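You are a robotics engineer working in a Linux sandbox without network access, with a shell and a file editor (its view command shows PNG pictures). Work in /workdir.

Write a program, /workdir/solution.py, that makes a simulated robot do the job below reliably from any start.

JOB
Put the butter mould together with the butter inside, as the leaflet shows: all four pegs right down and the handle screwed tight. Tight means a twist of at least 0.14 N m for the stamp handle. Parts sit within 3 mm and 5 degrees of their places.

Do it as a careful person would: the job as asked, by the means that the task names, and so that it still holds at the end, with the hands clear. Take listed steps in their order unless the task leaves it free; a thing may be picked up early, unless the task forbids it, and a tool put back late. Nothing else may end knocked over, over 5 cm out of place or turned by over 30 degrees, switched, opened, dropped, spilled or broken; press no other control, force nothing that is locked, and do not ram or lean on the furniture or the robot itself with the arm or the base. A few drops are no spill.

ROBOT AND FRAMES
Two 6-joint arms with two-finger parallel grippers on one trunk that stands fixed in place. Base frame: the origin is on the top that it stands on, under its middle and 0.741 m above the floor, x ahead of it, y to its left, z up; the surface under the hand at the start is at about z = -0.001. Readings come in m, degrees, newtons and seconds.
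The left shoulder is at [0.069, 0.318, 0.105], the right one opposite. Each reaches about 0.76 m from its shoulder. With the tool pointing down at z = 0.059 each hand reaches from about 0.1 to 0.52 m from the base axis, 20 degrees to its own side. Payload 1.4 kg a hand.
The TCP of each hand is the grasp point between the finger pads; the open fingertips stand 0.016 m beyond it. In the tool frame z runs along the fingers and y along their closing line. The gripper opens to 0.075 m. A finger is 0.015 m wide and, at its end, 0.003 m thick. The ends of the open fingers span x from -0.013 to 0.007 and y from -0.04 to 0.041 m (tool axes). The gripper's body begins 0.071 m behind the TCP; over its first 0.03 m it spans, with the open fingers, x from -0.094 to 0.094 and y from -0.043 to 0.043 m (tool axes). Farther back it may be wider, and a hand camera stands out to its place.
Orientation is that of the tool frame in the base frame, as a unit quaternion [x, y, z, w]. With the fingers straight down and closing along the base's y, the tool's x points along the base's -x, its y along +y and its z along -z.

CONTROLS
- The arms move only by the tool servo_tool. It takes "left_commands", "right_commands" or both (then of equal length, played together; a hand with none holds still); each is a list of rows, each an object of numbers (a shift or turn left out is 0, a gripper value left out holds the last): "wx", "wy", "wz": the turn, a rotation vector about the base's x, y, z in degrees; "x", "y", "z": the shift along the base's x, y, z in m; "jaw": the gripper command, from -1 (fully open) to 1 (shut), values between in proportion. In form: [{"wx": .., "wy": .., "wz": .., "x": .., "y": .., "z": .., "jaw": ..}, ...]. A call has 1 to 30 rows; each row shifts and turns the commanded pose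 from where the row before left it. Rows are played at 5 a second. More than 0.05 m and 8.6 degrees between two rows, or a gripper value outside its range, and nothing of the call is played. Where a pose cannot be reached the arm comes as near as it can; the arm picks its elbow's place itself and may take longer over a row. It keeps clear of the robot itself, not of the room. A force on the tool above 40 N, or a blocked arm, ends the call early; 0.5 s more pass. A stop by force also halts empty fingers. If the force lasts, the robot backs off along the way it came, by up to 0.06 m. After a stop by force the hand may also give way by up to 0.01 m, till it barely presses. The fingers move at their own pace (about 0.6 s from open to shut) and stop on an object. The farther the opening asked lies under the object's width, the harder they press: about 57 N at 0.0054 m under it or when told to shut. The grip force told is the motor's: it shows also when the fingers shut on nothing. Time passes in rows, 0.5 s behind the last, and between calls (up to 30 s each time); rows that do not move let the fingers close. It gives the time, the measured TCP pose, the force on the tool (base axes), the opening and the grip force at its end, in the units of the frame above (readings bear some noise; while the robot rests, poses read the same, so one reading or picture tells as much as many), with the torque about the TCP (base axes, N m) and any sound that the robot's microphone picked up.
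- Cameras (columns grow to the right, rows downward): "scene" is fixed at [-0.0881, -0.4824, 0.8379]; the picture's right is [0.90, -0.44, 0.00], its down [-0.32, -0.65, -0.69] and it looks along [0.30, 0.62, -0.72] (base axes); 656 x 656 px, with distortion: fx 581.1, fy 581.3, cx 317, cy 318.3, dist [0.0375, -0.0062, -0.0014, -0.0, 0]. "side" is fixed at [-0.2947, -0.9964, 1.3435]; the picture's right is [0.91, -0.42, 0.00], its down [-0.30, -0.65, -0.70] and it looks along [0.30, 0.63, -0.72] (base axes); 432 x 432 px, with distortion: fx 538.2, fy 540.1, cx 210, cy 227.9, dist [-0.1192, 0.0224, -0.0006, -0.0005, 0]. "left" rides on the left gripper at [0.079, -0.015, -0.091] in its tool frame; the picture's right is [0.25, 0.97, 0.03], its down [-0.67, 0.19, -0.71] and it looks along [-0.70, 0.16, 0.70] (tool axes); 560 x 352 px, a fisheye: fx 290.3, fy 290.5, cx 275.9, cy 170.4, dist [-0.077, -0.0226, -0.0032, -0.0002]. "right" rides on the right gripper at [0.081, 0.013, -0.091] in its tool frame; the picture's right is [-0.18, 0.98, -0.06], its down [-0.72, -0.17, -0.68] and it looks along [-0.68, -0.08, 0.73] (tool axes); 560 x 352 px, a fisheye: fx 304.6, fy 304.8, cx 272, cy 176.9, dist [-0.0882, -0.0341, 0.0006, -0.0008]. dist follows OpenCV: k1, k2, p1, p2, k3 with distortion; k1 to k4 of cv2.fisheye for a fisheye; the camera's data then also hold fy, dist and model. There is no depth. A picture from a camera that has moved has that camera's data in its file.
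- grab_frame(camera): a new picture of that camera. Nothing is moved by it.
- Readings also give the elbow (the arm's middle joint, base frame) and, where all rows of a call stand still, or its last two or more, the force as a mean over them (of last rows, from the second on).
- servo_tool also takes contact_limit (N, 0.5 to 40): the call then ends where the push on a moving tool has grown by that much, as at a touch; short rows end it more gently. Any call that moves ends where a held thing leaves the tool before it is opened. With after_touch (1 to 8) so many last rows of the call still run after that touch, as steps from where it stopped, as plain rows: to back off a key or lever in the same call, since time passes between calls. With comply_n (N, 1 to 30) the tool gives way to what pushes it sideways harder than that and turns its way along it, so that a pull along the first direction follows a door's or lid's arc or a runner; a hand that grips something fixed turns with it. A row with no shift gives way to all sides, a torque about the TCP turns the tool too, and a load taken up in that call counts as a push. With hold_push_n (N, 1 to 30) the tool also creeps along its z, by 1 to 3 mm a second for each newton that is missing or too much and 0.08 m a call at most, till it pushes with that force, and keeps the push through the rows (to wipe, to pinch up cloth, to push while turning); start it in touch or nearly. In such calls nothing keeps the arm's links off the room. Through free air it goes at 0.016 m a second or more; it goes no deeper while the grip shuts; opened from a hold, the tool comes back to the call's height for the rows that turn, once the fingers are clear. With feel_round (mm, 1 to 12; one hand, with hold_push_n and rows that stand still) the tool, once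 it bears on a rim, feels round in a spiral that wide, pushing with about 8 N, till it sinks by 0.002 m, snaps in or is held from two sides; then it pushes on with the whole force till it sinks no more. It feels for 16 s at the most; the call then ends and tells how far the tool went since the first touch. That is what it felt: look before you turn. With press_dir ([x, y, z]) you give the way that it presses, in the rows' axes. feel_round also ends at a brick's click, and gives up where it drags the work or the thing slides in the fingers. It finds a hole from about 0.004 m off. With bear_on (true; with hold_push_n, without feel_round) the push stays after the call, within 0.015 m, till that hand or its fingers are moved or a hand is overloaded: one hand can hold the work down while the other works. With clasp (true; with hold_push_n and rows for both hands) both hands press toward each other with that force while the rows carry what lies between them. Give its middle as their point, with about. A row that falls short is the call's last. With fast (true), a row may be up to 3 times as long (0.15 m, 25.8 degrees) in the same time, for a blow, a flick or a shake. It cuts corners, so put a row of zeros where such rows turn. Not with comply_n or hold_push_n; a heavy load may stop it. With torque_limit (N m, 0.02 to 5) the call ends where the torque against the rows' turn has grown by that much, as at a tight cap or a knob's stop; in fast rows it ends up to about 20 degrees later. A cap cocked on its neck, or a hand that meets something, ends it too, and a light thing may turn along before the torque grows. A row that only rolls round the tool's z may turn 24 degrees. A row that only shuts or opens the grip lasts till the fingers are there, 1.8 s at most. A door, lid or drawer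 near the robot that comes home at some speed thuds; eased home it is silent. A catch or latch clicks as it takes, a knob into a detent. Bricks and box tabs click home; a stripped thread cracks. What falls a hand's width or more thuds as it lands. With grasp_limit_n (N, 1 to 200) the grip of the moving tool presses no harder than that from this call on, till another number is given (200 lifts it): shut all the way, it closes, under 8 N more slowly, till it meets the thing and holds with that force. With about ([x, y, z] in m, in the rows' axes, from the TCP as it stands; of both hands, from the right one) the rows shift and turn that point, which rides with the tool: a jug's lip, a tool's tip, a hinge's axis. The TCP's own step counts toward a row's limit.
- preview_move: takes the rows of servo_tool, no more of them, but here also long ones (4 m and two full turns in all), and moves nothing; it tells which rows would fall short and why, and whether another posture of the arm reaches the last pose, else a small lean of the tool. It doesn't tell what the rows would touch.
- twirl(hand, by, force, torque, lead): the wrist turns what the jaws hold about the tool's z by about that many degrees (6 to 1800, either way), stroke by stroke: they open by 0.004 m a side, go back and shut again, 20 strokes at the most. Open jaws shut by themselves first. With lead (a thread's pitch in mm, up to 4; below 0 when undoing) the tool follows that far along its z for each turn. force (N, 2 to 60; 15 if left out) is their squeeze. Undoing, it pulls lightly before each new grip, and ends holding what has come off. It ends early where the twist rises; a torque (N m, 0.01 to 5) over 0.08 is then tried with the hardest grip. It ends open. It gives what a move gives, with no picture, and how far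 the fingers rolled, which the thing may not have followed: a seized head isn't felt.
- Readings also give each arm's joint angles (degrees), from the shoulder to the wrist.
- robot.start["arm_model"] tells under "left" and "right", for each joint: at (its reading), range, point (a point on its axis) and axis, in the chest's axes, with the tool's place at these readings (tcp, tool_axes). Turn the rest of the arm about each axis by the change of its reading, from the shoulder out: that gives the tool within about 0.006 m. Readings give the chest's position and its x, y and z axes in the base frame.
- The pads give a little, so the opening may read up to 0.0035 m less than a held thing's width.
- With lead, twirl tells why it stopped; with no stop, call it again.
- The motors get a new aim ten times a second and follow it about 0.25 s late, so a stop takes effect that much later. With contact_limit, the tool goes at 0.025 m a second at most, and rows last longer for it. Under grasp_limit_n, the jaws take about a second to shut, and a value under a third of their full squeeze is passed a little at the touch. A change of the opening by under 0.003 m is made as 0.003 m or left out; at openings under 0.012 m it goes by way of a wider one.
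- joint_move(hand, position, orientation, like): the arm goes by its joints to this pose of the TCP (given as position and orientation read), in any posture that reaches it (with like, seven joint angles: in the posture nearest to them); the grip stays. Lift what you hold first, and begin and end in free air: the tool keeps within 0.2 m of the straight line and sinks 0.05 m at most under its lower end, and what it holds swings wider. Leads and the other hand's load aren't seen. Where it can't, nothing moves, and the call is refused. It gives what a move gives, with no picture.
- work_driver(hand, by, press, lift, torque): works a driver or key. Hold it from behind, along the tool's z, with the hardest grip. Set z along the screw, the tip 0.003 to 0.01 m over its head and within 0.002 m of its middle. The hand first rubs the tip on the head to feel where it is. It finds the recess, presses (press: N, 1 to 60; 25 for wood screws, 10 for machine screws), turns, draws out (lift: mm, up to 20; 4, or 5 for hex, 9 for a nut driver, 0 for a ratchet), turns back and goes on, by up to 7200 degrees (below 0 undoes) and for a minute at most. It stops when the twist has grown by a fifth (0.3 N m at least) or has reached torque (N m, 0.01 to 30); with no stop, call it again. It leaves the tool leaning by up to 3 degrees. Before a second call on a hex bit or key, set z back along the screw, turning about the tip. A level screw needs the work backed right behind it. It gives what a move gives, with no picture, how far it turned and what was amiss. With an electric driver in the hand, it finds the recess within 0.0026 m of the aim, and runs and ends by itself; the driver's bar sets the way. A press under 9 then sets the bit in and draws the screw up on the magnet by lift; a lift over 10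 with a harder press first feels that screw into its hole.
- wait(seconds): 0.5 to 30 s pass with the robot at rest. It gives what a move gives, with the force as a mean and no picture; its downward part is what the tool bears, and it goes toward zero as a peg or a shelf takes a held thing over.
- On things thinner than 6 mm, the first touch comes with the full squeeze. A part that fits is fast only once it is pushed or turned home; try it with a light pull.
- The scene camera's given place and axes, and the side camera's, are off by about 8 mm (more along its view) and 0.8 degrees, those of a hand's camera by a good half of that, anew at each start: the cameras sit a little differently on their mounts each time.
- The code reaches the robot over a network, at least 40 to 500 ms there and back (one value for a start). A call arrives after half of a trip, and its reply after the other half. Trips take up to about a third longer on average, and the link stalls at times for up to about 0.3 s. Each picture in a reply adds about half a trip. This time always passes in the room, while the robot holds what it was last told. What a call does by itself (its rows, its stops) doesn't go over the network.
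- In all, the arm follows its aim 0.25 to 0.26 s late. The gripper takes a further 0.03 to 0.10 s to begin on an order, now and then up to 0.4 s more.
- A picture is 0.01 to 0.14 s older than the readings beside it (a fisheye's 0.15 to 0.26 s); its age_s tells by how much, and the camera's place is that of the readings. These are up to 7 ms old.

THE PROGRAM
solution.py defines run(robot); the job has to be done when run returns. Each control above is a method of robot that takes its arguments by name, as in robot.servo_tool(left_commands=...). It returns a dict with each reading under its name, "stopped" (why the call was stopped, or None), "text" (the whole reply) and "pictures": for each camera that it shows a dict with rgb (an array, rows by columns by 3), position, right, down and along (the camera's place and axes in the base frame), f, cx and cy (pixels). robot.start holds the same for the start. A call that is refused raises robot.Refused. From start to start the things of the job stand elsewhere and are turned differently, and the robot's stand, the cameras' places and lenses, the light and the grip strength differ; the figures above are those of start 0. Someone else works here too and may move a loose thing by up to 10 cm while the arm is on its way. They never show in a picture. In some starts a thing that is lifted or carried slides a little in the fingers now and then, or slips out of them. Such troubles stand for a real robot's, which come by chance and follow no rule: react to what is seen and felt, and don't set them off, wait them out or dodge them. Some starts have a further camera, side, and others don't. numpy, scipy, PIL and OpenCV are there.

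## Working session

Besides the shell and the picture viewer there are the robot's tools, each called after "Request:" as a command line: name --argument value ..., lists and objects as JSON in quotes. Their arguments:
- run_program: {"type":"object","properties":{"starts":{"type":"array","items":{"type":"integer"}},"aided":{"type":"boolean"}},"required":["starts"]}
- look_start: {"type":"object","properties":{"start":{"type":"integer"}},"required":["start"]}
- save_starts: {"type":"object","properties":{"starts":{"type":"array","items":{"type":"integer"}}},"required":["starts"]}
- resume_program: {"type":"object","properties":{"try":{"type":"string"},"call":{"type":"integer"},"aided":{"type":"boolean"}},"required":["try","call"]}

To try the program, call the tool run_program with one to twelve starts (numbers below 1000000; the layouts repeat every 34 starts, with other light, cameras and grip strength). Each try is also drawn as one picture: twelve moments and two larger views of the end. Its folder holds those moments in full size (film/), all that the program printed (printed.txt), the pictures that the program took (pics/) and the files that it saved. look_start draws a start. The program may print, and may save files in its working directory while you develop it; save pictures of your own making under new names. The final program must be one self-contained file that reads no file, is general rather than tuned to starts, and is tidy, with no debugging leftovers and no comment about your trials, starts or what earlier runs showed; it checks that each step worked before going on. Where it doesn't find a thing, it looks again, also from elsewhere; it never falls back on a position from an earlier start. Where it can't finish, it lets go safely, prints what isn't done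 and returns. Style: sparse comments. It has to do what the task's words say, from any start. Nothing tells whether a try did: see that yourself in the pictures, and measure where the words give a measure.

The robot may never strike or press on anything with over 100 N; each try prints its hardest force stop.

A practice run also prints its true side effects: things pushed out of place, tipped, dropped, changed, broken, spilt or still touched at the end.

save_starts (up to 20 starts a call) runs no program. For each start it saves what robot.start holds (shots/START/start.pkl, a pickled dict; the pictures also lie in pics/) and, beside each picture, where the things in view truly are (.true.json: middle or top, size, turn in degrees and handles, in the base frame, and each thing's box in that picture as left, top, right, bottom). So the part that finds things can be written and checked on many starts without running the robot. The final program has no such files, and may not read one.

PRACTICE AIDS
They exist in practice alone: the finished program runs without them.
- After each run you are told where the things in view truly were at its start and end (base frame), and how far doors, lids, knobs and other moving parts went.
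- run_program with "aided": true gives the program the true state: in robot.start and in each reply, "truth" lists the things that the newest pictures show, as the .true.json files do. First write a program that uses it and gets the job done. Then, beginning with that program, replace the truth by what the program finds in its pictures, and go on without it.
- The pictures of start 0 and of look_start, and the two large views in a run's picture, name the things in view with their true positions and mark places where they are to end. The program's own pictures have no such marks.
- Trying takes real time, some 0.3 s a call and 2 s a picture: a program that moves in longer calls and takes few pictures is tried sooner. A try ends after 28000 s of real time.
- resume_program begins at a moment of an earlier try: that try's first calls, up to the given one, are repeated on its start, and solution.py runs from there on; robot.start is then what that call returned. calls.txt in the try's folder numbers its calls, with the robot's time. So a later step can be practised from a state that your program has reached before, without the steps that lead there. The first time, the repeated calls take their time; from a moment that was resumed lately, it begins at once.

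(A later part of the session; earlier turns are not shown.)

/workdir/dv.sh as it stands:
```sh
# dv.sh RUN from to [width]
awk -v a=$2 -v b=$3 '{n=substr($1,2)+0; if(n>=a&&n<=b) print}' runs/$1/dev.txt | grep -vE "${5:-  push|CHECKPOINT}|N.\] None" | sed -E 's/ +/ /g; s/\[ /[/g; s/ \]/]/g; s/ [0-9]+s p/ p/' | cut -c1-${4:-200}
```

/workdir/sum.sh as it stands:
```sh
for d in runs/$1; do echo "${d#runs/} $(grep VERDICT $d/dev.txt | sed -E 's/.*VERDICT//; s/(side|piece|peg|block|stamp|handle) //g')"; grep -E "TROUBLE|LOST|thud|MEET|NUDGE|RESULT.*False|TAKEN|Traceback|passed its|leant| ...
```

Request:
run_program --starts '[319,323,326,345,307,329,330,331,332,333,334,335]' --aided true

```text
start 319: the program ran to its end; ended at 1491 s after 662 calls; force stops 0; side effects: none; picture: runs/036_start319/film.png
truly, at the start (base frame, m): mould board middle [0.285, 0.331, 0.007], turned 128.0 degrees; long side middle [0.585, 0.464, 0.034], turned 15.0 degrees; long side middle [0.599, 0.414, 0.034], turned 15.0 degrees; end piece middle [0.557, 0.565, 0.034], turned 16.0 degrees; end piece middle [0.571, 0.514, 0.034], turned 15.0 degrees; peg middle [0.256, 0.112, 0.032], turned 39.0 degrees; peg middle [0.223, 0.08, 0.032], turned 155.0 degrees; peg middle [0.19, 0.048, 0.032], turned 134.0 degrees; peg middle [0.157, 0.016, 0.032], turned -123.0 degrees; butter block middle [0.323, -0.092, 0.022], turned 121.0 degrees; butter stamp middle [0.412, 0.097, 0.008], turned -1.0 degrees; stamp handle middle [0.487, 0.199, 0.007], turned -95.0 degrees; butter tile middle [0.303, -0.049, -0.004], turned -122.0 degrees; leaflet middle [0.654, -0.011, 0.124], turned -137.0 degrees; peg holder middle [0.206, 0.064, 0.01], turned -136.0 degrees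; slotted holder middle [0.578, 0.489, 0.003], turned -165.0 degrees
truly, at the end (base frame, m): mould board middle [0.285, 0.331, 0.007], turned 128.0 degrees; long side middle [0.313, 0.353, 0.044], turned -52.0 degrees; long side middle [0.256, 0.309, 0.044], turned -52.0 degrees; end piece middle [0.248, 0.38, 0.044], turned 38.0 degrees; end piece middle [0.323, 0.282, 0.044], turned 38.0 degrees; peg middle [0.267, 0.413, 0.06], turned -59.0 degrees; peg middle [0.359, 0.293, 0.06], turned -156.0 degrees; peg middle [0.21, 0.369, 0.06], turned 38.0 degrees; peg middle [0.302, 0.249, 0.06], turned -39.0 degrees; butter block middle [0.284, 0.331, 0.044], turned 128.0 degrees; butter stamp middle [0.284, 0.33, 0.082], turned -52.0 degrees; stamp handle middle [0.284, 0.33, 0.107], turned -125.0 degrees
The mould is together and the handle is tight.

start 323: the program ran to its end; ended at 1753 s after 736 calls; force stops 0; side effects: none; picture: runs/036_start323/film.png
truly, at the start (base frame, m): mould board middle [0.32, 0.201, 0.014], turned -168.0 degrees; long side middle [0.658, 0.18, 0.041], turned 24.0 degrees; long side middle [0.679, 0.133, 0.041], turned 24.0 degrees; end piece middle [0.615, 0.275, 0.041], turned 24.0 degrees; end piece middle [0.636, 0.228, 0.041], turned 24.0 degrees; peg middle [0.251, -0.027, 0.039], turned -48.0 degrees; peg middle [0.218, -0.059, 0.039], turned -169.0 degrees; peg middle [0.185, -0.091, 0.039], turned -89.0 degrees; peg middle [0.152, -0.123, 0.039], turned 68.0 degrees; butter block middle [0.107, 0.139, 0.021], turned 14.0 degrees; butter stamp middle [0.33, -0.092, 0.023], turned 44.0 degrees; stamp handle middle [0.483, 0.077, 0.015], turned 36.0 degrees; peg holder middle [0.202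, -0.075, 0.017], turned -136.0 degrees; leaflet middle [0.554, -0.174, 0.132], turned -134.0 degrees; butter tile middle [0.391, -0.062, 0.003], turned -151.0 degrees; slotted holder middle [0.647, 0.204, 0.01], turned -156.0 degrees
truly, at the end (base frame, m): mould board middle [0.32, 0.202, 0.014], turned -168.0 degrees; long side middle [0.326, 0.166, 0.051], turned 12.0 degrees; long side middle [0.312, 0.238, 0.051], turned 12.0 degrees; end piece middle [0.259, 0.189, 0.051], turned -78.0 degrees; end piece middle [0.38, 0.214, 0.051], turned -78.0 degrees; peg middle [0.401, 0.182, 0.067], turned 5.0 degrees; peg middle [0.386, 0.253, 0.067], turned -116.0 degrees; peg middle [0.252, 0.151, 0.067], turned -63.0 degrees; peg middle [0.238, 0.222, 0.067], turned 64.0 degrees; butter block middle [0.319, 0.202, 0.051], turned -166.0 degrees; butter stamp middle [0.319, 0.201, 0.089], turned 12.0 degrees; stamp handle middle [0.319, 0.201, 0.115], turned -122.0 degrees
The mould is together and the handle is tight.

start 326: the program ran to its end; ended at 1673 s after 782 calls; force stops 0; side effects: none; picture: runs/036_start326/film.png
truly, at the start (base frame, m): mould board middle [0.191, 0.178, 0.013], turned -95.0 degrees; long side middle [0.422, 0.423, 0.04], turned -86.0 degrees; long side middle [0.474, 0.426, 0.04], turned 93.0 degrees; end piece middle [0.318, 0.416, 0.04], turned 93.0 degrees; end piece middle [0.37, 0.419, 0.04], turned 93.0 degrees; peg middle [0.208, -0.092, 0.038], turned -164.0 degrees; peg middle [0.19, -0.135, 0.038], turned 23.0 degrees; peg middle [0.172, -0.177, 0.038], turned 173.0 degrees; peg middle [0.154, -0.219, 0.038], turned -149.0 degrees; butter block middle [0.393, -0.231, 0.02], turned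 -167.0 degrees; butter stamp middle [0.491, 0.008, 0.014], turned 26.0 degrees; stamp handle middle [0.397, 0.149, 0.014], turned 144.0 degrees; butter tile middle [0.341, -0.124, 0.002], turned -94.0 degrees; slotted holder middle [0.396, 0.421, 0.009], turned -87.0 degrees; peg holder middle [0.181, -0.156, 0.016], turned -113.0 degrees; leaflet middle [0.695, 0.034, 0.131], turned -89.0 degrees
truly, at the end (base frame, m): mould board middle [0.191, 0.178, 0.013], turned -96.0 degrees; long side middle [0.155, 0.18, 0.05], turned -96.0 degrees; long side middle [0.227, 0.173, 0.05], turned 84.0 degrees; end piece middle [0.197, 0.239, 0.05], turned 174.0 degrees; end piece middle [0.184, 0.115, 0.05], turned 174.0 degrees; peg middle [0.235, 0.248, 0.066], turned -113.0 degrees; peg middle [0.163, 0.256, 0.066], turned 130.0 degrees; peg middle [0.219, 0.097, 0.066], turned -112.0 degrees; peg middle [0.147, 0.104, 0.066], turned -80.0 degrees; butter block middle [0.191, 0.176, 0.05], turned -95.0 degrees; butter stamp middle [0.19, 0.178, 0.088], turned 84.0 degrees; stamp handle middle [0.19, 0.178, 0.114], turned 160.0 degrees; slotted holder middle [0.397, 0.421, 0.009], turned -87.0 degrees; apple cider bottle middle [0.259, -0.875, 0.073], turned -94.0 degrees
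The mould is together and the handle is tight.

start 345: the program ran to its end; ended at 1718 s after 749 calls; force stops 0; side effects: none; picture: runs/036_start345/film.png
truly, at the start (base frame, m): mould board middle [0.22, -0.23, 0.01], turned 86.0 degrees; long side middle [0.358, 0.042, 0.037], turned 102.0 degrees; long side middle [0.433, 0.065, 0.037], turned 101.0 degrees; end piece middle [0.279, 0.035, 0.037], turned 101.0 degrees; end piece middle [0.33, 0.045, 0.037], turned 101.0 degrees; peg middle [0.188, -0.466, 0.035], turned -159.0 degrees; peg middle [0.156, -0.499, 0.035], turned -51.0 degrees; peg middle [0.125, -0.533, 0.035], turned -47.0 degrees; peg middle [0.093, -0.566, 0.035], turned -11.0 degrees; butter block middle [0.442, -0.499, 0.021], turned -59.0 degrees; butter stamp middle [0.437, -0.307, 0.011], turned 171.0 degrees; stamp handle middle [0.468, -0.154, 0.011], turned -140.0 degrees; leaflet middle [0.652, -0.296, 0.128], turned -96.0 degrees; butter tile middle [0.355, -0.52, -0.001], turned -95.0 degrees; slotted holder middle [0.356, 0.05, 0.006], turned -79.0 degrees; peg holder middle [0.14, -0.516, 0.013], turned -134.0 degrees
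truly, at the end (base frame, m): 
The mould is together and the handle is tight.

start 307: the program ran to its end; ended at 1542 s after 697 calls; force stops 0; side effects: none; picture: runs/036_start307/film.png
truly, at the start (base frame, m): mould board middle [0.43, 0.249, 0.007], turned -120.0 degrees; long side middle [0.7, 0.329, 0.034], turned 24.0 degrees; long side middle [0.721, 0.281, 0.034], turned 24.0 degrees; end piece middle [0.658, 0.424, 0.034], turned 24.0 degrees; end piece middle [0.679, 0.376, 0.034], turned 24.0 degrees; peg middle [0.163, 0.163, 0.032], turned 30.0 degrees; peg middle [0.121, 0.144, 0.032], turned 13.0 degrees; peg middle [0.078, 0.126, 0.032], turned 4.0 degrees; peg middle [0.036, 0.107, 0.032], turned 163.0 degrees; butter block middle [0.207, -0.069, 0.02], turned -35.0 degrees; butter stamp middle [0.412, -0.064, 0.008], turned 174.0 degrees; stamp handle middle [0.561, 0.132, 0.008], turned -132.0 degrees; slotted holder middle [0.689, 0.352, 0.003], turned -156.0 degrees; butter tile middle [0.277, -0.017, -0.004], turned 47.0 degrees; leaflet middle [0.67, -0.093, 0.125], turned -140.0 degrees; peg holder middle [0.099, 0.135, 0.01], turned -156.0 degrees
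truly, at the end (base frame, m): mould board middle [0.43, 0.249, 0.007], turned -120.0 degrees; long side middle [0.461, 0.23, 0.044], turned 59.0 degrees; long side middle [0.399, 0.267, 0.044], turned 59.0 degrees; end piece middle [0.398, 0.196, 0.044], turned -31.0 degrees; end piece middle [0.462, 0.303, 0.044], turned -31.0 degrees; peg middle [0.422, 0.165, 0.06], turned 41.0 degrees; peg middle [0.36, 0.202, 0.06], turned 78.0 degrees; peg middle [0.5, 0.296, 0.06], turned -48.0 degrees; peg middle [0.437, 0.333, 0.06], turned 104.0 degrees; butter block middle [0.43, 0.249, 0.044], turned 60.0 degrees; butter stamp middle [0.43, 0.249, 0.082], turned 60.0 degrees; stamp handle middle [0.43, 0.249, 0.108], turned -135.0 degrees
The mould is together and the handle is tight.

start 329: the program ran to its end; ended at 1602 s after 698 calls; force stops 0; side effects: none; picture: runs/036_start329/film.png
truly, at the start (base frame, m): mould board middle [0.299, 0.183, 0.006], turned -86.0 degrees; long side middle [0.268, 0.472, 0.033], turned 83.0 degrees; long side middle [0.32, 0.465, 0.033], turned 83.0 degrees; end piece middle [0.165, 0.485, 0.033], turned 83.0 degrees; end piece middle [0.217, 0.478, 0.033], turned 83.0 degrees; peg middle [0.245, -0.002, 0.031], turned -95.0 degrees; peg middle [0.235, -0.046, 0.031], turned 178.0 degrees; peg middle [0.224, -0.091, 0.031], turned 78.0 degrees; peg middle [0.214, -0.136, 0.031], turned 148.0 degrees; butter block middle [0.13, 0.068, 0.013], turned 108.0 degrees; butter stamp middle [0.454, 0.024, 0.007], turned -102.0 degrees; stamp handle middle [0.533, 0.214, 0.007], turned -45.0 degrees; butter tile middle [0.386, -0.117, -0.005], turned -110.0 degrees; slotted holder middle [0.243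, 0.475, 0.002], turned -97.0 degrees; peg holder middle [0.229, -0.069, 0.009], turned -103.0 degrees; leaflet middle [0.702, 0.155, 0.124], turned -99.0 degrees
truly, at the end (base frame, m): mould board middle [0.299, 0.183, 0.006], turned -86.0 degrees; long side middle [0.263, 0.18, 0.043], turned -86.0 degrees; long side middle [0.336, 0.185, 0.043], turned -86.0 degrees; end piece middle [0.295, 0.244, 0.043], turned 4.0 degrees; end piece middle [0.303, 0.12, 0.043], turned 4.0 degrees; peg middle [0.268, 0.105, 0.059], turned 104.0 degrees; peg middle [0.34, 0.11, 0.059], turned 16.0 degrees; peg middle [0.331, 0.261, 0.059], turned 153.0 degrees; peg middle [0.257, 0.256, 0.059], turned 139.0 degrees; butter block middle [0.299, 0.182, 0.043], turned 96.0 degrees; butter stamp middle [0.298, 0.182, 0.081], turned -86.0 degrees; stamp handle middle [0.298, 0.182, 0.107], turned -161.0 degrees; slotted holder middle [0.243, 0.475, 0.002], turned -97.0 degrees
The mould is together and the handle is tight.

start 330: the program ran to its end; ended at 1439 s after 676 calls; force stops 0; side effects: none; picture: runs/036_start330/film.png
truly, at the start (base frame, m): mould board middle [0.243, 0.124, 0.013], turned -24.0 degrees; long side middle [0.467, 0.32, 0.04], turned 94.0 degrees; long side middle [0.519, 0.323, 0.04], turned 94.0 degrees; end piece middle [0.364, 0.313, 0.04], turned 94.0 degrees; end piece middle [0.416, 0.317, 0.04], turned 93.0 degrees; peg middle [0.291, -0.186, 0.038], turned -31.0 degrees; peg middle [0.292, -0.232, 0.038], turned 56.0 degrees; peg middle [0.293, -0.278, 0.038], turned -159.0 degrees; peg middle [0.294, -0.324, 0.038], turned -152.0 degrees; butter block middle [0.166, -0.116, 0.02], turned -111.0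 degrees; butter stamp middle [0.47, 0.045, 0.014], turned 123.0 degrees; stamp handle middle [0.476, 0.173, 0.014], turned -15.0 degrees; slotted holder middle [0.441, 0.318, 0.009], turned -86.0 degrees; butter tile middle [0.437, -0.21, 0.002], turned -136.0 degrees; peg holder middle [0.293, -0.255, 0.016], turned -89.0 degrees; leaflet middle [0.69, -0.017, 0.131], turned -96.0 degrees
truly, at the end (base frame, m): mould board middle [0.243, 0.124, 0.013], turned -24.0 degrees; long side middle [0.229, 0.091, 0.05], turned 155.0 degrees; long side middle [0.259, 0.157, 0.05], turned -25.0 degrees; end piece middle [0.3, 0.098, 0.05], turned -115.0 degrees; end piece middle [0.187, 0.15, 0.05], turned 65.0 degrees; peg middle [0.19, 0.189, 0.066], turned 31.0 degrees; peg middle [0.328, 0.126, 0.066], turned -97.0 degrees; peg middle [0.16, 0.122, 0.066], turned -97.0 degrees; peg middle [0.298, 0.06, 0.066], turned 154.0 degrees; butter block middle [0.245, 0.124, 0.05], turned -24.0 degrees; butter stamp middle [0.244, 0.124, 0.088], turned 157.0 degrees; stamp handle middle [0.244, 0.124, 0.114], turned 51.0 degrees; peg holder middle [0.293, -0.255, 0.016], turned -88.0 degrees
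The mould is together and the handle is tight.

start 331: the program ran to its end; ended at 1743 s after 678 calls; force stops 0; side effects: none; picture: runs/036_start331/film.png
truly, at the start (base frame, m): mould board middle [0.364, 0.216, 0.012], turned -149.0 degrees; long side middle [0.531, 0.44, 0.039], turned 40.0 degrees; long side middle [0.564, 0.4, 0.039], turned 40.0 degrees; end piece middle [0.463, 0.519, 0.039], turned 40.0 degrees; end piece middle [0.497, 0.479, 0.039], turned 40.0 degrees; peg middle [0.198, 0.063, 0.037], turned 141.0 degrees; peg middle [0.164, 0.032, 0.037], turned -53.0 degrees; peg middle [0.13, 0.001, 0.037], turned -166.0 degrees; peg middle [0.096, -0.03, 0.037], turned 88.0 degrees; butter block middle [0.64, 0.211, 0.019], turned 153.0 degrees; butter stamp middle [0.385, -0.06, 0.021], turned 45.0 degrees; stamp handle middle [0.468, 0.056, 0.013], turned -114.0 degrees; butter tile middle [0.379, -0.055, 0.001], turned -114.0 degrees; leaflet middle [0.68, -0.112, 0.13], turned -142.0 degrees; slotted holder middle [0.514, 0.46, 0.008], turned -140.0 degrees; peg holder middle [0.147, 0.017, 0.015], turned -138.0 degrees
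truly, at the end (base frame, m): mould board middle [0.364, 0.216, 0.012], turned -149.0 degrees; long side middle [0.381, 0.184, 0.049], turned 31.0 degrees; long side middle [0.344, 0.247, 0.049], turned 31.0 degrees; end piece middle [0.417, 0.248, 0.049], turned -59.0 degrees; end piece middle [0.31, 0.183, 0.049], turned -59.0 degrees; peg middle [0.409, 0.286, 0.065], turned -167.0 degrees; peg middle [0.447, 0.223, 0.065], turned -67.0 degrees; peg middle [0.316, 0.145, 0.065], turned -24.0 degrees; peg middle [0.278, 0.208, 0.065], turned -134.0 degrees; butter block middle [0.363, 0.215, 0.049], turned -147.0 degrees; butter stamp middle [0.362, 0.217, 0.087], turned 32.0 degrees; stamp handle middle [0.362, 0.217, 0.113], turned -133.0 degrees
The mould is together and the handle is tight.

start 332: the program ran to its end; ended at 1725 s after 802 calls; force stops 0; side effects: none; picture: runs/036_start332/film.png
truly, at the start (base frame, m): mould board middle [0.281, 0.042, 0.013], turned 99.0 degrees; long side middle [0.319, 0.354, 0.04], turned 129.0 degrees; long side middle [0.36, 0.386, 0.04], turned 129.0 degrees; end piece middle [0.238, 0.289, 0.04], turned 129.0 degrees; end piece middle [0.279, 0.321, 0.04], turned 129.0 degrees; peg middle [0.147, -0.143, 0.038], turned 159.0 degrees; peg middle [0.146, -0.189, 0.038], turned -164.0 degrees; peg middle [0.145, -0.235, 0.038], turned -57.0 degrees; peg middle [0.144, -0.281, 0.038], turned -42.0 degrees; butter block middle [0.396, -0.198, 0.028], turned 23.0 degrees; butter stamp middle [0.494, -0.045, 0.014], turned -47.0 degrees; stamp handle middle [0.432, 0.137, 0.014], turned -91.0 degrees; butter tile middle [0.364, -0.247, 0.002], turned -93.0 degrees; slotted holder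 middle [0.299, 0.337, 0.009], turned -51.0 degrees; peg holder middle [0.146, -0.212, 0.016], turned -91.0 degrees; leaflet middle [0.685, 0.111, 0.131], turned -87.0 degrees
truly, at the end (base frame, m): mould board middle [0.281, 0.041, 0.013], turned 99.0 degrees; long side middle [0.245, 0.037, 0.05], turned 98.0 degrees; long side middle [0.317, 0.048, 0.05], turned 98.0 degrees; end piece middle [0.29, -0.019, 0.05], turned -172.0 degrees; end piece middle [0.272, 0.104, 0.05], turned -171.0 degrees; peg middle [0.306, 0.123, 0.066], turned 82.0 degrees; peg middle [0.233, 0.112, 0.066], turned 64.0 degrees; peg middle [0.328, -0.027, 0.066], turned 45.0 degrees; peg middle [0.256, -0.038, 0.066], turned 86.0 degrees; butter stamp middle [0.279, 0.045, 0.088], turned -81.0 degrees; stamp handle middle [0.279, 0.045, 0.114], turned 176.0 degrees; slotted holder middle [0.299, 0.337, 0.009], turned -51.0 degrees; peg holder middle [0.177, -0.192, 0.016], turned -91.0 degrees
The mould is together and the handle is tight.

start 333: the program ran to its end; ended at 2240 s after 1001 calls; force stops 0; side effects: none; picture: runs/036_start333/film.png
truly, at the start (base frame, m): mould board middle [0.283, -0.109, 0.006], turned -121.0 degrees; long side middle [0.353, 0.175, 0.033], turned 62.0 degrees; long side middle [0.399, 0.15, 0.033], turned 62.0 degrees; end piece middle [0.262, 0.225, 0.033], turned 62.0 degrees; end piece middle [0.308, 0.2, 0.033], turned -117.0 degrees; peg middle [0.171, -0.328, 0.031], turned 117.0 degrees; peg middle [0.189, -0.37, 0.031], turned 70.0 degrees; peg middle [0.207, -0.413, 0.031], turned -139.0 degrees; peg middle [0.224, -0.455, 0.031], turned 170.0 degrees; butter block middle [0.506, -0.437,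 0.013], turned 100.0 degrees; butter stamp middle [0.466, -0.203, 0.007], turned 90.0 degrees; stamp handle middle [0.484, -0.042, 0.007], turned -2.0 degrees; slotted holder middle [0.331, 0.187, 0.002], turned -118.0 degrees; peg holder middle [0.198, -0.392, 0.009], turned -67.0 degrees; butter tile middle [0.394, -0.347, -0.005], turned -63.0 degrees; stoneware jar middle [0.731, 0.374, 0.052], turned -124.0 degrees
truly, at the end (base frame, m): mould board middle [0.284, -0.109, 0.006], turned -121.0 degrees; long side middle [0.315, -0.126, 0.043], turned 59.0 degrees; long side middle [0.253, -0.089, 0.043], turned 59.0 degrees; end piece middle [0.315, -0.055, 0.043], turned 149.0 degrees; end piece middle [0.252, -0.162, 0.043], turned -31.0 degrees; peg middle [0.214, -0.154, 0.059], turned -82.0 degrees; peg middle [0.353, -0.061, 0.059], turned -47.0 degrees; peg middle [0.276, -0.192, 0.059], turned 44.0 degrees; peg middle [0.291, -0.024, 0.059], turned 83.0 degrees; butter block middle [0.285, -0.109, 0.043], turned -123.0 degrees; butter stamp middle [0.284, -0.108, 0.081], turned 59.0 degrees; stamp handle middle [0.284, -0.108, 0.107], turned 103.0 degrees; peg holder middle [0.198, -0.392, 0.009], turned -67.0 degrees; butter tile middle [0.394, -0.347, -0.005], turned -63.0 degrees
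The mould is together and the handle is tight.

start 334: the program ran to its end; ended at 1559 s after 674 calls; force stops 0; side effects: none; picture: runs/036_start334/film.png
truly, at the start (base frame, m): mould board middle [0.292, 0.214, 0.006], turned -96.0 degrees; long side middle [0.298, 0.459, 0.033], turned 106.0 degrees; long side middle [0.348, 0.473, 0.033], turned 106.0 degrees; end piece middle [0.198, 0.43, 0.033], turned 106.0 degrees; end piece middle [0.248, 0.445, 0.033], turned 106.0 degrees; peg middle [0.189, 0.009, 0.031], turned -15.0 degrees; peg middle [0.2, -0.036, 0.031], turned -83.0 degrees; peg middle [0.211, -0.08, 0.031], turned -99.0 degrees; peg middle [0.222, -0.125, 0.031], turned 126.0 degrees; butter block middle [0.426, -0.109, 0.013], turned 67.0 degrees; butter stamp middle [0.447, 0.12, 0.007], turned 86.0 degrees; stamp handle middle [0.427, 0.393, 0.007], turned -20.0 degrees; slotted holder middle [0.273, 0.452, 0.002], turned -74.0 degrees; butter tile middle [0.331, -0.073, -0.005], turned -96.0 degrees; peg holder middle [0.206, -0.058, 0.009], turned -76.0 degrees
truly, at the end (base frame, m): mould board middle [0.292, 0.214, 0.006], turned -96.0 degrees; long side middle [0.256, 0.217, 0.043], turned 84.0 degrees; long side middle [0.328, 0.21, 0.043], turned -96.0 degrees; end piece middle [0.286, 0.152, 0.043], turned -6.0 degrees; end piece middle [0.299, 0.275, 0.043], turned -6.0 degrees; peg middle [0.264, 0.292, 0.059], turned -125.0 degrees; peg middle [0.336, 0.285, 0.059], turned 163.0 degrees; peg middle [0.248, 0.142, 0.059], turned -57.0 degrees; peg middle [0.32, 0.134, 0.059], turned 159.0 degrees; butter block middle [0.292, 0.213, 0.043], turned -94.0 degrees; butter stamp middle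 [0.291, 0.214, 0.081], turned -96.0 degrees; stamp handle middle [0.291, 0.214, 0.107], turned -140.0 degrees; slotted holder middle [0.273, 0.452, 0.002], turned -74.0 degrees; butter tile middle [0.331, -0.073, -0.005], turned -96.0 degrees; peg holder middle [0.206, -0.059, 0.009], turned -76.0 degrees
The mould is together and the handle is tight.

start 335: the program ran to its end; ended at 1329 s after 611 calls; force stops 0; side effects: none; picture: runs/036_start335/film.png
truly, at the start (base frame, m): mould board middle [0.283, 0.444, 0.009], turned 113.0 degrees; long side middle [0.605, 0.341, 0.036], turned -129.0 degrees; long side middle [0.646, 0.309, 0.036], turned 52.0 degrees; end piece middle [0.522, 0.404, 0.036], turned 52.0 degrees; end piece middle [0.564, 0.372, 0.036], turned 52.0 degrees; peg middle [0.193, 0.187, 0.034], turned 131.0 degrees; peg middle [0.157, 0.157, 0.034], turned -148.0 degrees; peg middle [0.122, 0.127, 0.034], turned 104.0 degrees; peg middle [0.087, 0.098, 0.034], turned -178.0 degrees; butter block middle [0.357, -0.009, 0.016], turned -76.0 degrees; butter stamp middle [0.371, 0.137, 0.01], turned 143.0 degrees; stamp handle middle [0.475, 0.177, 0.009], turned -23.0 degrees; leaflet middle [0.64, -0.015, 0.126], turned -138.0 degrees; butter tile middle [0.234, 0.081, -0.002], turned -136.0 degrees
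truly, at the end (base frame, m): mould board middle [0.283, 0.444, 0.009], turned 113.0 degrees; long side middle [0.25, 0.43, 0.046], turned -68.0 degrees; long side middle [0.317, 0.458, 0.046], turned 112.0 degrees; end piece middle [0.259, 0.501, 0.046], turned 22.0 degrees; end piece middle [0.306, 0.387, 0.046], turned 22.0 degrees; peg middle [0.221, 0.5, 0.062], turned -159.0 degrees; peg middle [0.279, 0.36, 0.062], turned -49.0 degrees; peg middle [0.287, 0.528, 0.062], turned 147.0 degrees; peg middle [0.345, 0.388, 0.062], turned -49.0 degrees; butter block middle [0.283, 0.445, 0.046], turned -66.0 degrees; butter stamp middle [0.282, 0.444, 0.084], turned -67.0 degrees; stamp handle middle [0.282, 0.444, 0.109], turned 128.0 degrees
The mould is together and the handle is tight.
```

```bash
cd /workdir && sh sum.sh '036*' 48 420; cat t69.py; python3 t69.py '036*'; grep -h -A3 "squared" runs/036*/dev.txt | grep squared | awk 'NR%2==0' | sed -E 's/ +/ /g; s/\[ /[/g; s/ \]/]/g; s/.*squared ([-0-9.]+) .* t([0-9]+) err/\1 t\2/' | tr '\n' ';'
```

```text
036_start307  1.0/1, 0.9/1, 1.5/1, 1.9/1, 2.0/0, 0.4/0, 0.4/0, 1.0/0, 0.0/0, 0.0/0, 0.0/0
[500] LOST handle;
036_start319  1.1/0, 0.6/0, 1.1/0, 1.0/0, 0.4/0, 1.8/0, 1.1/0, 0.6/0, 1.0/0, 1.4/0, 1.7/0
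[222] slide? end piece 0.54 -> 0.92 [-1.5 -0.8 -;
036_start323  1.6/0, 0.4/0, 1.4/0, 0.8/0, 0.6/0, 0.7/0, 1.8/0, 0.5/0, 1.0/2, 1.4/0, 1.4/0
[265] RESULT end piece False 0.82/96 [16.1 -0.9 ;[267] RESULT end piece False 0.91/93 [ 8.1 -0.3 ;[269] RESULT end piece False 0.83/86 [16.7 0.7 -;[289] slide? end piece 0.34 -> 0.88 [-1.1 9.2 -0;[558] RESULT handle False 0.77/69 [-5.4 0.9 -1.4;
036_start326  1.9/0, 1.3/0, 0.5/0, 2.4/0, 1.4/0, 1.2/0, 2.1/0, 2.7/0, 2.0/1, 1.0/0, 1.0/0
[400] slide? peg 0.32 -> 0.82 [ 1.9 -0.1 -9.5 0.;[451] LOST butter;[517] RESULT stamp False 0.65/94 [-0.1 2.3 2.9 0;[676] RESULT stamp False 0.78/47 [-3.9 0.2 0.3 -;[678] RESULT stamp False 0.86/60 [-3.6 0.1 -0.5 ;[680] RESULT stamp False 0.86/46 [-3.8 0.1 0.1 -;[761] LOST board;
036_start329  0.8/0, 0.7/0, 0.3/0, 2.2/0, 0.3/0, 0.9/0, 0.7/0, 0.2/0, 1.0/2, 1.4/0, 1.4/0
[110] slide? long side 0.45 -> 0.82 [ 12.5 0. -1;[158] slide? long side 0.75 -> 0.84 [ 1.2 -0.1 -;[414] LOST butter;
036_start330  1.1/1, 1.2/1, 1.7/1, 1.2/1, 1.3/0, 1.3/0, 1.3/0, 0.9/0, 2.0/0, 1.0/1, 1.0/0
[115] slide? long side 0.74 -> 0.81 [ 0.3 0.1 2.;[119] slide? long side 0.70 -> 0.81 [-0.1 -0. 0.;[477] RESULT stamp False 0.85/115 [-2.1 -1.5 2.1;
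036_start331  2.0/0, 1.2/1, 0.9/0, 2.3/0, 1.0/1, 0.9/0, 2.2/0, 2.4/1, 1.4/2, 2.2/1, 2.2/0
[461] RESULT stamp False 0.77/129 [ 2.7 0.1 4.6 ;
036_start332  1.8/1, 1.3/1, 0.6/1, 2.8/1, 1.7/0, 2.1/0, 1.4/0, 1.5/0, 4.5/0, 4.5/0
[259] NUDGE [31.2 18. 0. ] 3.3558473615160183 le;[268] LOST peg holder;[278] NUDGE [31.2 18. 0. ] 4.552259236529668 rig;
036_start333  2.0/0, 1.2/0, 1.8/0, 0.9/0, 1.0/0, 2.5/0, 0.9/0, 1.4/0, 1.0/2, 1.0/0, 1.0/0
[326] LOST peg;[337] LOST peg;[408] RESULT peg False 0.78/23 [ 0.3 -0.2 8.3 0.;[412] RESULT peg False 0.81/17 [-0.4 1. 8.3 -0.2;[414] RESULT peg False 0.68/21 [ 0.4 -1. 8.8 0.9;[439] RESULT peg False 0.75/32 [-0.1 -1.4 7.8 1.;[441] RESULT peg False 0.77/26 [ 0.8 1.3 6.8 -1.;[443] RESULT peg False 0.82/18 [-0.7 -0.6 8.3 -0;[470] RESULT peg False 0.83/31 [ 0.4 1.1 5.3 -1.;[472] RESULT peg False 0.71/17 [-0.2 0.1 6.4 -0
036_start334  1.0/0, 0.5/0, 1.4/0, 0.7/0, 1.2/0, 0.5/0, 0.8/0, 1.1/0, 1.0/2, 1.0/0, 1.0/0
[478] RESULT stamp False 0.86/135 [ 0.7 -0.8 3.1;
036_start335  0.9/1, 0.4/1, 0.9/1, 1.2/1, 1.5/0, 0.3/0, 0.3/0, 1.5/0, 1.0/1, 1.0/0, 1.4/0
[149] slide? long side 0.81 -> 0.91 [-0.2 0.8 0.;[439] RESULT stamp False 0.78/138 [ 0.5 -1.3 5.9;
036_start345 
[136] LOST long side;[187] slide? end piece 0.57 -> 0.91 [24.3 0.1 -3;[197] LOST end piece;[288] RESULT end piece False 0.80/106 [-3.1 -2.1;[290] RESULT end piece False 0.75/97 [-6.9 -1.2 ;[714] LOST board;
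import glob,re,sys,numpy as np
R=[]
for d in sorted(sum((glob.glob('runs/'+g) for g in sys.argv[1:]),[])):
    try: l=[l for l in open(d+'/dev.txt') if 'VERDICT' in l][0]
    except: continue
    v=[(k,float(a),int(b)) for k,a,b in re.findall(r'(\w+) ([\d.]+)/(\d+)',l)]
    if len(v)==11 and max(a for _,a,_ in v)<8:
        R.append([max(a for k,a,_ in v if k==kk) for kk in ('side','piece','peg','block','stamp','handle')])
        if max(R[-1])>2.9: print(d[5:],R[-1])
R=np.array(R);print(len(R),R.mean(0).round(1),np.percentile(R,90,axis=0).round(1))
10 [1.4 1.7 1.8 1.1 1.1 1.2] [2.  2.3 2.5 2.  1.5 1.7]
-1.3 t0 [-0.1 0.5 -0.];3.4 t0 [0.3 1.3 -0.4];5.1 t2 [0. 2.6 -0.1];-2.2 t0 [-0.5 0.9 -0.];4.5 t4 [-0.3 2.9 0.1];5.4 t1 [-0.1 2.5 -0.4];-3.3 t0 [-0.1 1.7 -0.2];-1.0 t1 [-0.4 1. 1.8];-2.6 t0 [-1.2 0.8 -0.1];-2.9 t0 [-0.2 0.6 -0.1];-2.8 t0 [0.6 0. 0.1];-3.0 t0 [1. -1.3 0.];-1.9 t0 [-1.3 0. -0.1];-0.0 t0 [-0.6 2.4 -0.1];-1.4 t0 [-0.7 1.6 -0.1];2.0 t0 [-0.4 0.7 -0.2];-8.7 t1 [-0.1 0.4 0.9];0.6 t0 [0.3 1.1 -0.1];-2.1 t0 [-0.3 -0.2 -0.];-1.8 t0 [-0. 1.5 -0.2];-3.8 t1 [-0.5 1.2 -0.1];-2.3 t0 [0.5 0.4 -0.1];2.7 t1 [-0.2 1.2 -0.2];-5.5 t1 [0.2 0.5 -0.2];
```

```bash
cd /workdir && grep -H "squared" runs/036*/dev.txt | grep -E " t[2-4] " | sed -E 's/ +/ /g; s/\[ /[/g; s/ \]/]/g' | cut -c1-170; sh dv.sh 036_start345 690 900 170 'CHECKPOINT|push |stroke|tighten'; sh dv.sh 036_start332 690 900 150 'CHECKPOINT|push |stroke|tighten|look'
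```

```text
runs/036_start319/dev.txt:[178 488s p50 m840] squared 5.1 [-38.7 -2.1 -0.5 -0.1 -1.6 0.2] true [-100.6 1.2 52.] t2 err [-0.1 3.2 0.4]
runs/036_start319/dev.txt:[179 488s p51 m841] squared 5.1 [-38.7 -1.4 -0. 0. -1.7 0.3] true [-100.6 1.2 52.] t2 err [0. 2.6 -0.1]
runs/036_start323/dev.txt:[189 556s p53 m838] squared 4.5 [-45.6 -0. -0.3 0.3 4. -0.] true [-104.7 2.8 52.] t4 err [-0.4 3. 0.3]
runs/036_start323/dev.txt:[190 556s p54 m839] squared 4.5 [-45.6 -0.1 -0.1 0.1 4. 0.] true [-104.7 2.8 52.] t4 err [-0.3 2.9 0.1]
[693 p156 m1776] look 0.89 slack [0.1 -0. 0.1 0. -0.4 0.] | board 0.89/78 [-0.8 0.8 -0. -0. -0. 0.2] | stamp 0.88/63 [1.1 -0.7 0.6 -0.6 0.1 0.2]
[693 p156 m1776] RESULT stamp True 0.88/63 [0.2 0.4 0.6 -0.6 0.1 0.2] 
[695 p157 m1777] look 0.90 slack [0. 0. 0. 0. -0. -0.] | board 0.80/26 [-0. 0.2 -0. -0. 0. -0.3] | stamp 0.67/26 [0.8 -0. -0.9 0.2 -0.6 0.4]
[695 p157 m1777] RESULT stamp True 0.67/26 [1. 0.3 -0.3 -0.4 -0.5 0.6] 
[697 p158 m1778] look 0.88 slack [-0.1 0.1 -0.2 0.1 0.1 -0.] | board 0.91/54 [0.7 -1.1 0. 0. 0. 0.] | peg 0.81/17 [-0.1 -0.1 0.4 -0.2 0.2 -0.] | peg 0.83/20 [-0.1 -0.3 0.
[697 p158 m1778] CREEP [-1.9 -0.6 -2.7 0.7] [] [] [] []
[699 p159 m1779] look 0.86 slack [0.1 -0.1 0.1 0.1 0. -0.] | board 0.89/42 [-1.2 -0.1 -0. -0. 0. 0.1] | peg 0.76/17 [0. 0.1 -0.3 0.1 -0.1 0.] | peg 0.85/22 [0. 0.2 -0.5 0
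[699 p159 m1779] CREEP [-1.7 -0.1 -2.3 0.9] [] [] [] []
[701 p160 m1780] look 0.87 slack [0.2 -0.3 0.6 0. -0. -0.] | board 0.76/83 [0.2 1.4 -0. -0. 0. 0.1] | peg 0.82/18 [-0.1 -0.3 0.9 -0.2 0.3 -0.] | peg 0.50/4 [0. 0.1 0.1 -0
[701 p160 m1780] CREEP [-2.1 -0.9 -3.1 0.7] [] [] [] []
[701 p160 m1780] PLAN end piece right tilt -0 cost 6.8 direct
[703 p161 m1781] look 0.84 slack [-0.1 0.1 -1.1 0.5 -0.1 0.] | board 0.91/49 [1.8 -1.7 0. -0. 0. -0.4]
[703 p161 m1781] part 0.88/72 
[705 p162 m1782] look 0.85 slack [-0.5 -0.8 1. -0.3 -0.1 -0.] | board 0.88/48 [-0.8 -0.5 -0. 0. -0. 0.1]
[705 p162 m1782] part 0.80/71 
[714 p162 m1782] LOST board
[718 p163 m1785] find board True 0.66+0.87 [221.8 -232.1 18.2] left [0, 0, -37, 37]
[722 p164 m1788] find board True 0.88+0.85 [222.8 -231.9 18.2] left [0, 0, -37, 37]
[722 p164 m1788] PLAN end piece right tilt -0 cost 7.1 direct
[726 p165 m1789] look 0.86 slack [0.1 -0.1 0.5 -0.1 -0.1 -0.] | board 0.89/49 [-1.5 1.5 -0. -0. -0. -0.2]
[726 p165 m1789] part 0.74/64 
[728 p166 m1790] look 0.84 slack [-0.2 0.3 -0.3 0. -0. 0.] | board 0.90/48 [0.3 -0.2 0. -0. 0. 0.]
[728 p166 m1790] part 0.76/83 
[731 p166 m1790] gripped 11.4 54.6 [-0.1 0.2 -0.7 -0.3 -0.4 0.]
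[735 p166 m1790] pushed [-1.3 0.3 0.4 0.1 -0.2 0.]
[740 p167 m1791] look 0.85 slack [0.1 -0. 0.2 -0.1 0.1 -0.] | board 0.85/58 [-0.4 0.9 -0. 0. -0. -0.1] | end piece 0.77/62 [-0.2 -1.5 0.3 -0.6 0.2 -0.]
[740 p167 m1791] RESULT end piece True 0.77/62 [-0.3 0.3 0.3 -0.2 -0.6 -0.] 
[742 p168 m1792] look 0.87 slack [0.1 -0. 0.1 -0. 0. 0.] | board 0.68/76 [0.9 0.9 0. 0. -0. 0.1] | peg 0.83/19 [-0.2 -0.1 0.3 -0.6 0.3 -0.] | peg 0.76/13 [0.7 0.2 0.7 -0.
[742 p168 m1792] CREEP [-1.1 -0.5 -1.9 0.3] [] [] [] []
[744 p169 m1793] look 0.88 slack [-0.1 0.1 -0.2 0. 0. -0.] | board 0.85/44 [0.3 -0.4 0. 0. 0. 0.] | peg 0.74/15 [0.2 0.1 0.1 0.2 -0.4 0.] | peg 0.84/27 [0.1 -0.3 -0.5 -0.
[744 p169 m1793] CREEP [-1.2 -0.4 -1.5 0.7] [] [] [] []
[746 p170 m1794] look 0.88 slack [0. -0. 0.1 0.1 -0. -0.] | board 0.88/37 [-0.5 -0.1 -0. -0. 0. 0.] | peg 0.82/18 [-0. -0. -0.1 -0.1 0.1 -0.] | peg 0.81/22 [-0.1 0.1 -0.1
[746 p170 m1794] CREEP [-1. -0.1 -1.7 0.9] [] [] [] []
[749 p171 m1794] END cpu 181
[691 p151 m883] hover [-3.2 0.3 4. 1.7 -1.1 -0.5] true [-0. 0. 93.] t1 err [3.5 0.2 -1.1]
[695 p151 m883] hovered [0.3 -0.1 3.6 0.4 -0.4 0.2]
[701 p152 m884] RESULT stamp True 0.86/97 [3.3 -0.1 1.1 1.2 -0.4 0.5] true [4.9 -0.8 90.] t0 err [1.8 -0.3 -1.2]
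[703 p153 m885] RESULT stamp True 0.93/88 [3.3 -1.5 -0.2 -1.6 0.1 0.8] true [4.9 -0.8 90.] t0 err [1.6 0.2 0.]
[703 p153 m885] STROKE left 35 0
[712 p156 m888] hover [2.7 1.4 4.9 0.1 0.3 -0.4] true [3.3 1.5 94.] t0 err [0.5 0.1 -1.1]
[718 p157 m889] hover [-2.4 0.2 3.4 1. -0.5 -0.1] true [1. -0.2 92.] t0 err [3.5 -0.1 -1.5]
[723 p157 m889] hovered [0.4 0.8 3.1 1. -1.2 -0.2]
[729 p158 m890] RESULT stamp True 0.94/86 [2.4 0.4 0.2 0.6 -0. 0.1] true [4.1 0.4 90.] t0 err [1.7 0.1 -0.3]
[731 p159 m891] RESULT stamp True 0.94/81 [3.2 0.2 0.3 0.2 0.2 0.1] true [4.1 0.4 90.] t0 err [0.9 0.2 -0.5]
[731 p159 m891] STROKE left 35 0
[742 p162 m894] hover [3. 1.3 7.3 0.1 -0. -0.3] true [3.3 1.5 96.] t0 err [0.3 0.3 -1.4]
[748 p163 m895] hover [-4.3 0.5 2.5 0.6 -0.6 0.1] true [0.2 1. 92.] t1 err [4.7 0.7 -0.6]
[754 p164 m896] hover [4.7 0.8 5.3 1.9 -2.7 0.6] true [4.1 0.4 93.] t1 err [0.2 0.1 -2.4]
[760 p165 m897] hover [-0.1 0.7 2.2 -1.1 1.3 -0.4] true [2.3 1.7 91.] t2 err [2. 0.7 -1.4]
[764 p165 m897] hovered [-0.7 -0.6 3.3 -1.2 1. 0.]
[770 p166 m898] RESULT stamp True 0.96/93 [2.3 0.5 0. 0.3 0.2 0.1] true [4.3 1.3 90.] t0 err [1.9 1. -0.2]
[772 p167 m899] RESULT stamp True 0.93/82 [2.4 0.3 -1.4 -0.2 0.9 0.] true [4.3 1.3 90.] t0 err [1.6 1. 1.3]
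[774 p168 m900] CREEP [0.6 1. -1. 2.7] ['[', '1.3'] ['[', '1.7'] ['[-60.7', '0.5'] ['[64.6', '-1.1']
[776 p169 m901] CREEP [0.5 0.9 -1.2 2.5] ['[', '1.3'] ['[', '1.7'] ['[-60.7', '0.5'] ['[64.6', '-1.1']
[778 p170 m902] CREEP [0.5 1.1 -1.1 2.5] ['[', '1.3'] ['[', '1.7'] ['[-60.7', '0.5'] ['[64.6', '-1.1']
[778 p170 m902] PLAN end piece left tilt -0 cost 6.8 direct
[780 p171 m903] part 0.84/58 err [-3.4 -1.7 -0.1]
[782 p172 m904] part 0.83/60 err [-3.3 -1.5 -0.1]
[786 p172 m904] gripped 11.6 57.2 [-0.9 -0.6 0.2 -0.3 -0.1 -0.5]
[788 p172 m904] pushed [0.8 -0.5 0.5 0. 0.5 -0.]
[793 p173 m905] RESULT end piece True 0.89/58 [1.4 -0.6 0.7 0.2 0.2 0.5] true [63.6 -1. 52.] t1 err [1.2 -0.3 -0.8]
[795 p174 m906] CREEP [0.7 0.7 -1.1 2.1] ['[', '1.3'] ['[', '1.7'] ['[-60.7', '0.5'] ['[63.6', '-1.']
[797 p175 m907] CREEP [0.5 0.3 -1.3 1.3] ['[', '1.3'] ['[', '1.7'] ['[-60.7', '0.5'] ['[63.6', '-1.']
[799 p176 m908] CREEP [0.6 0.3 -1.2 1.8] ['[', '1.3'] ['[', '1.7'] ['[-60.7', '0.5'] ['[63.6', '-1.']
[802 p177 m908] VERDICT side 1.8/1, side 1.3/1, piece 0.6/1, piece 2.8/1, peg 1.7/0, peg 2.1/0, peg 1.4/0, peg 1.5/0, stamp 4.5/0, handle 4.5/0
[802 p177 m908] END cpu 125
```

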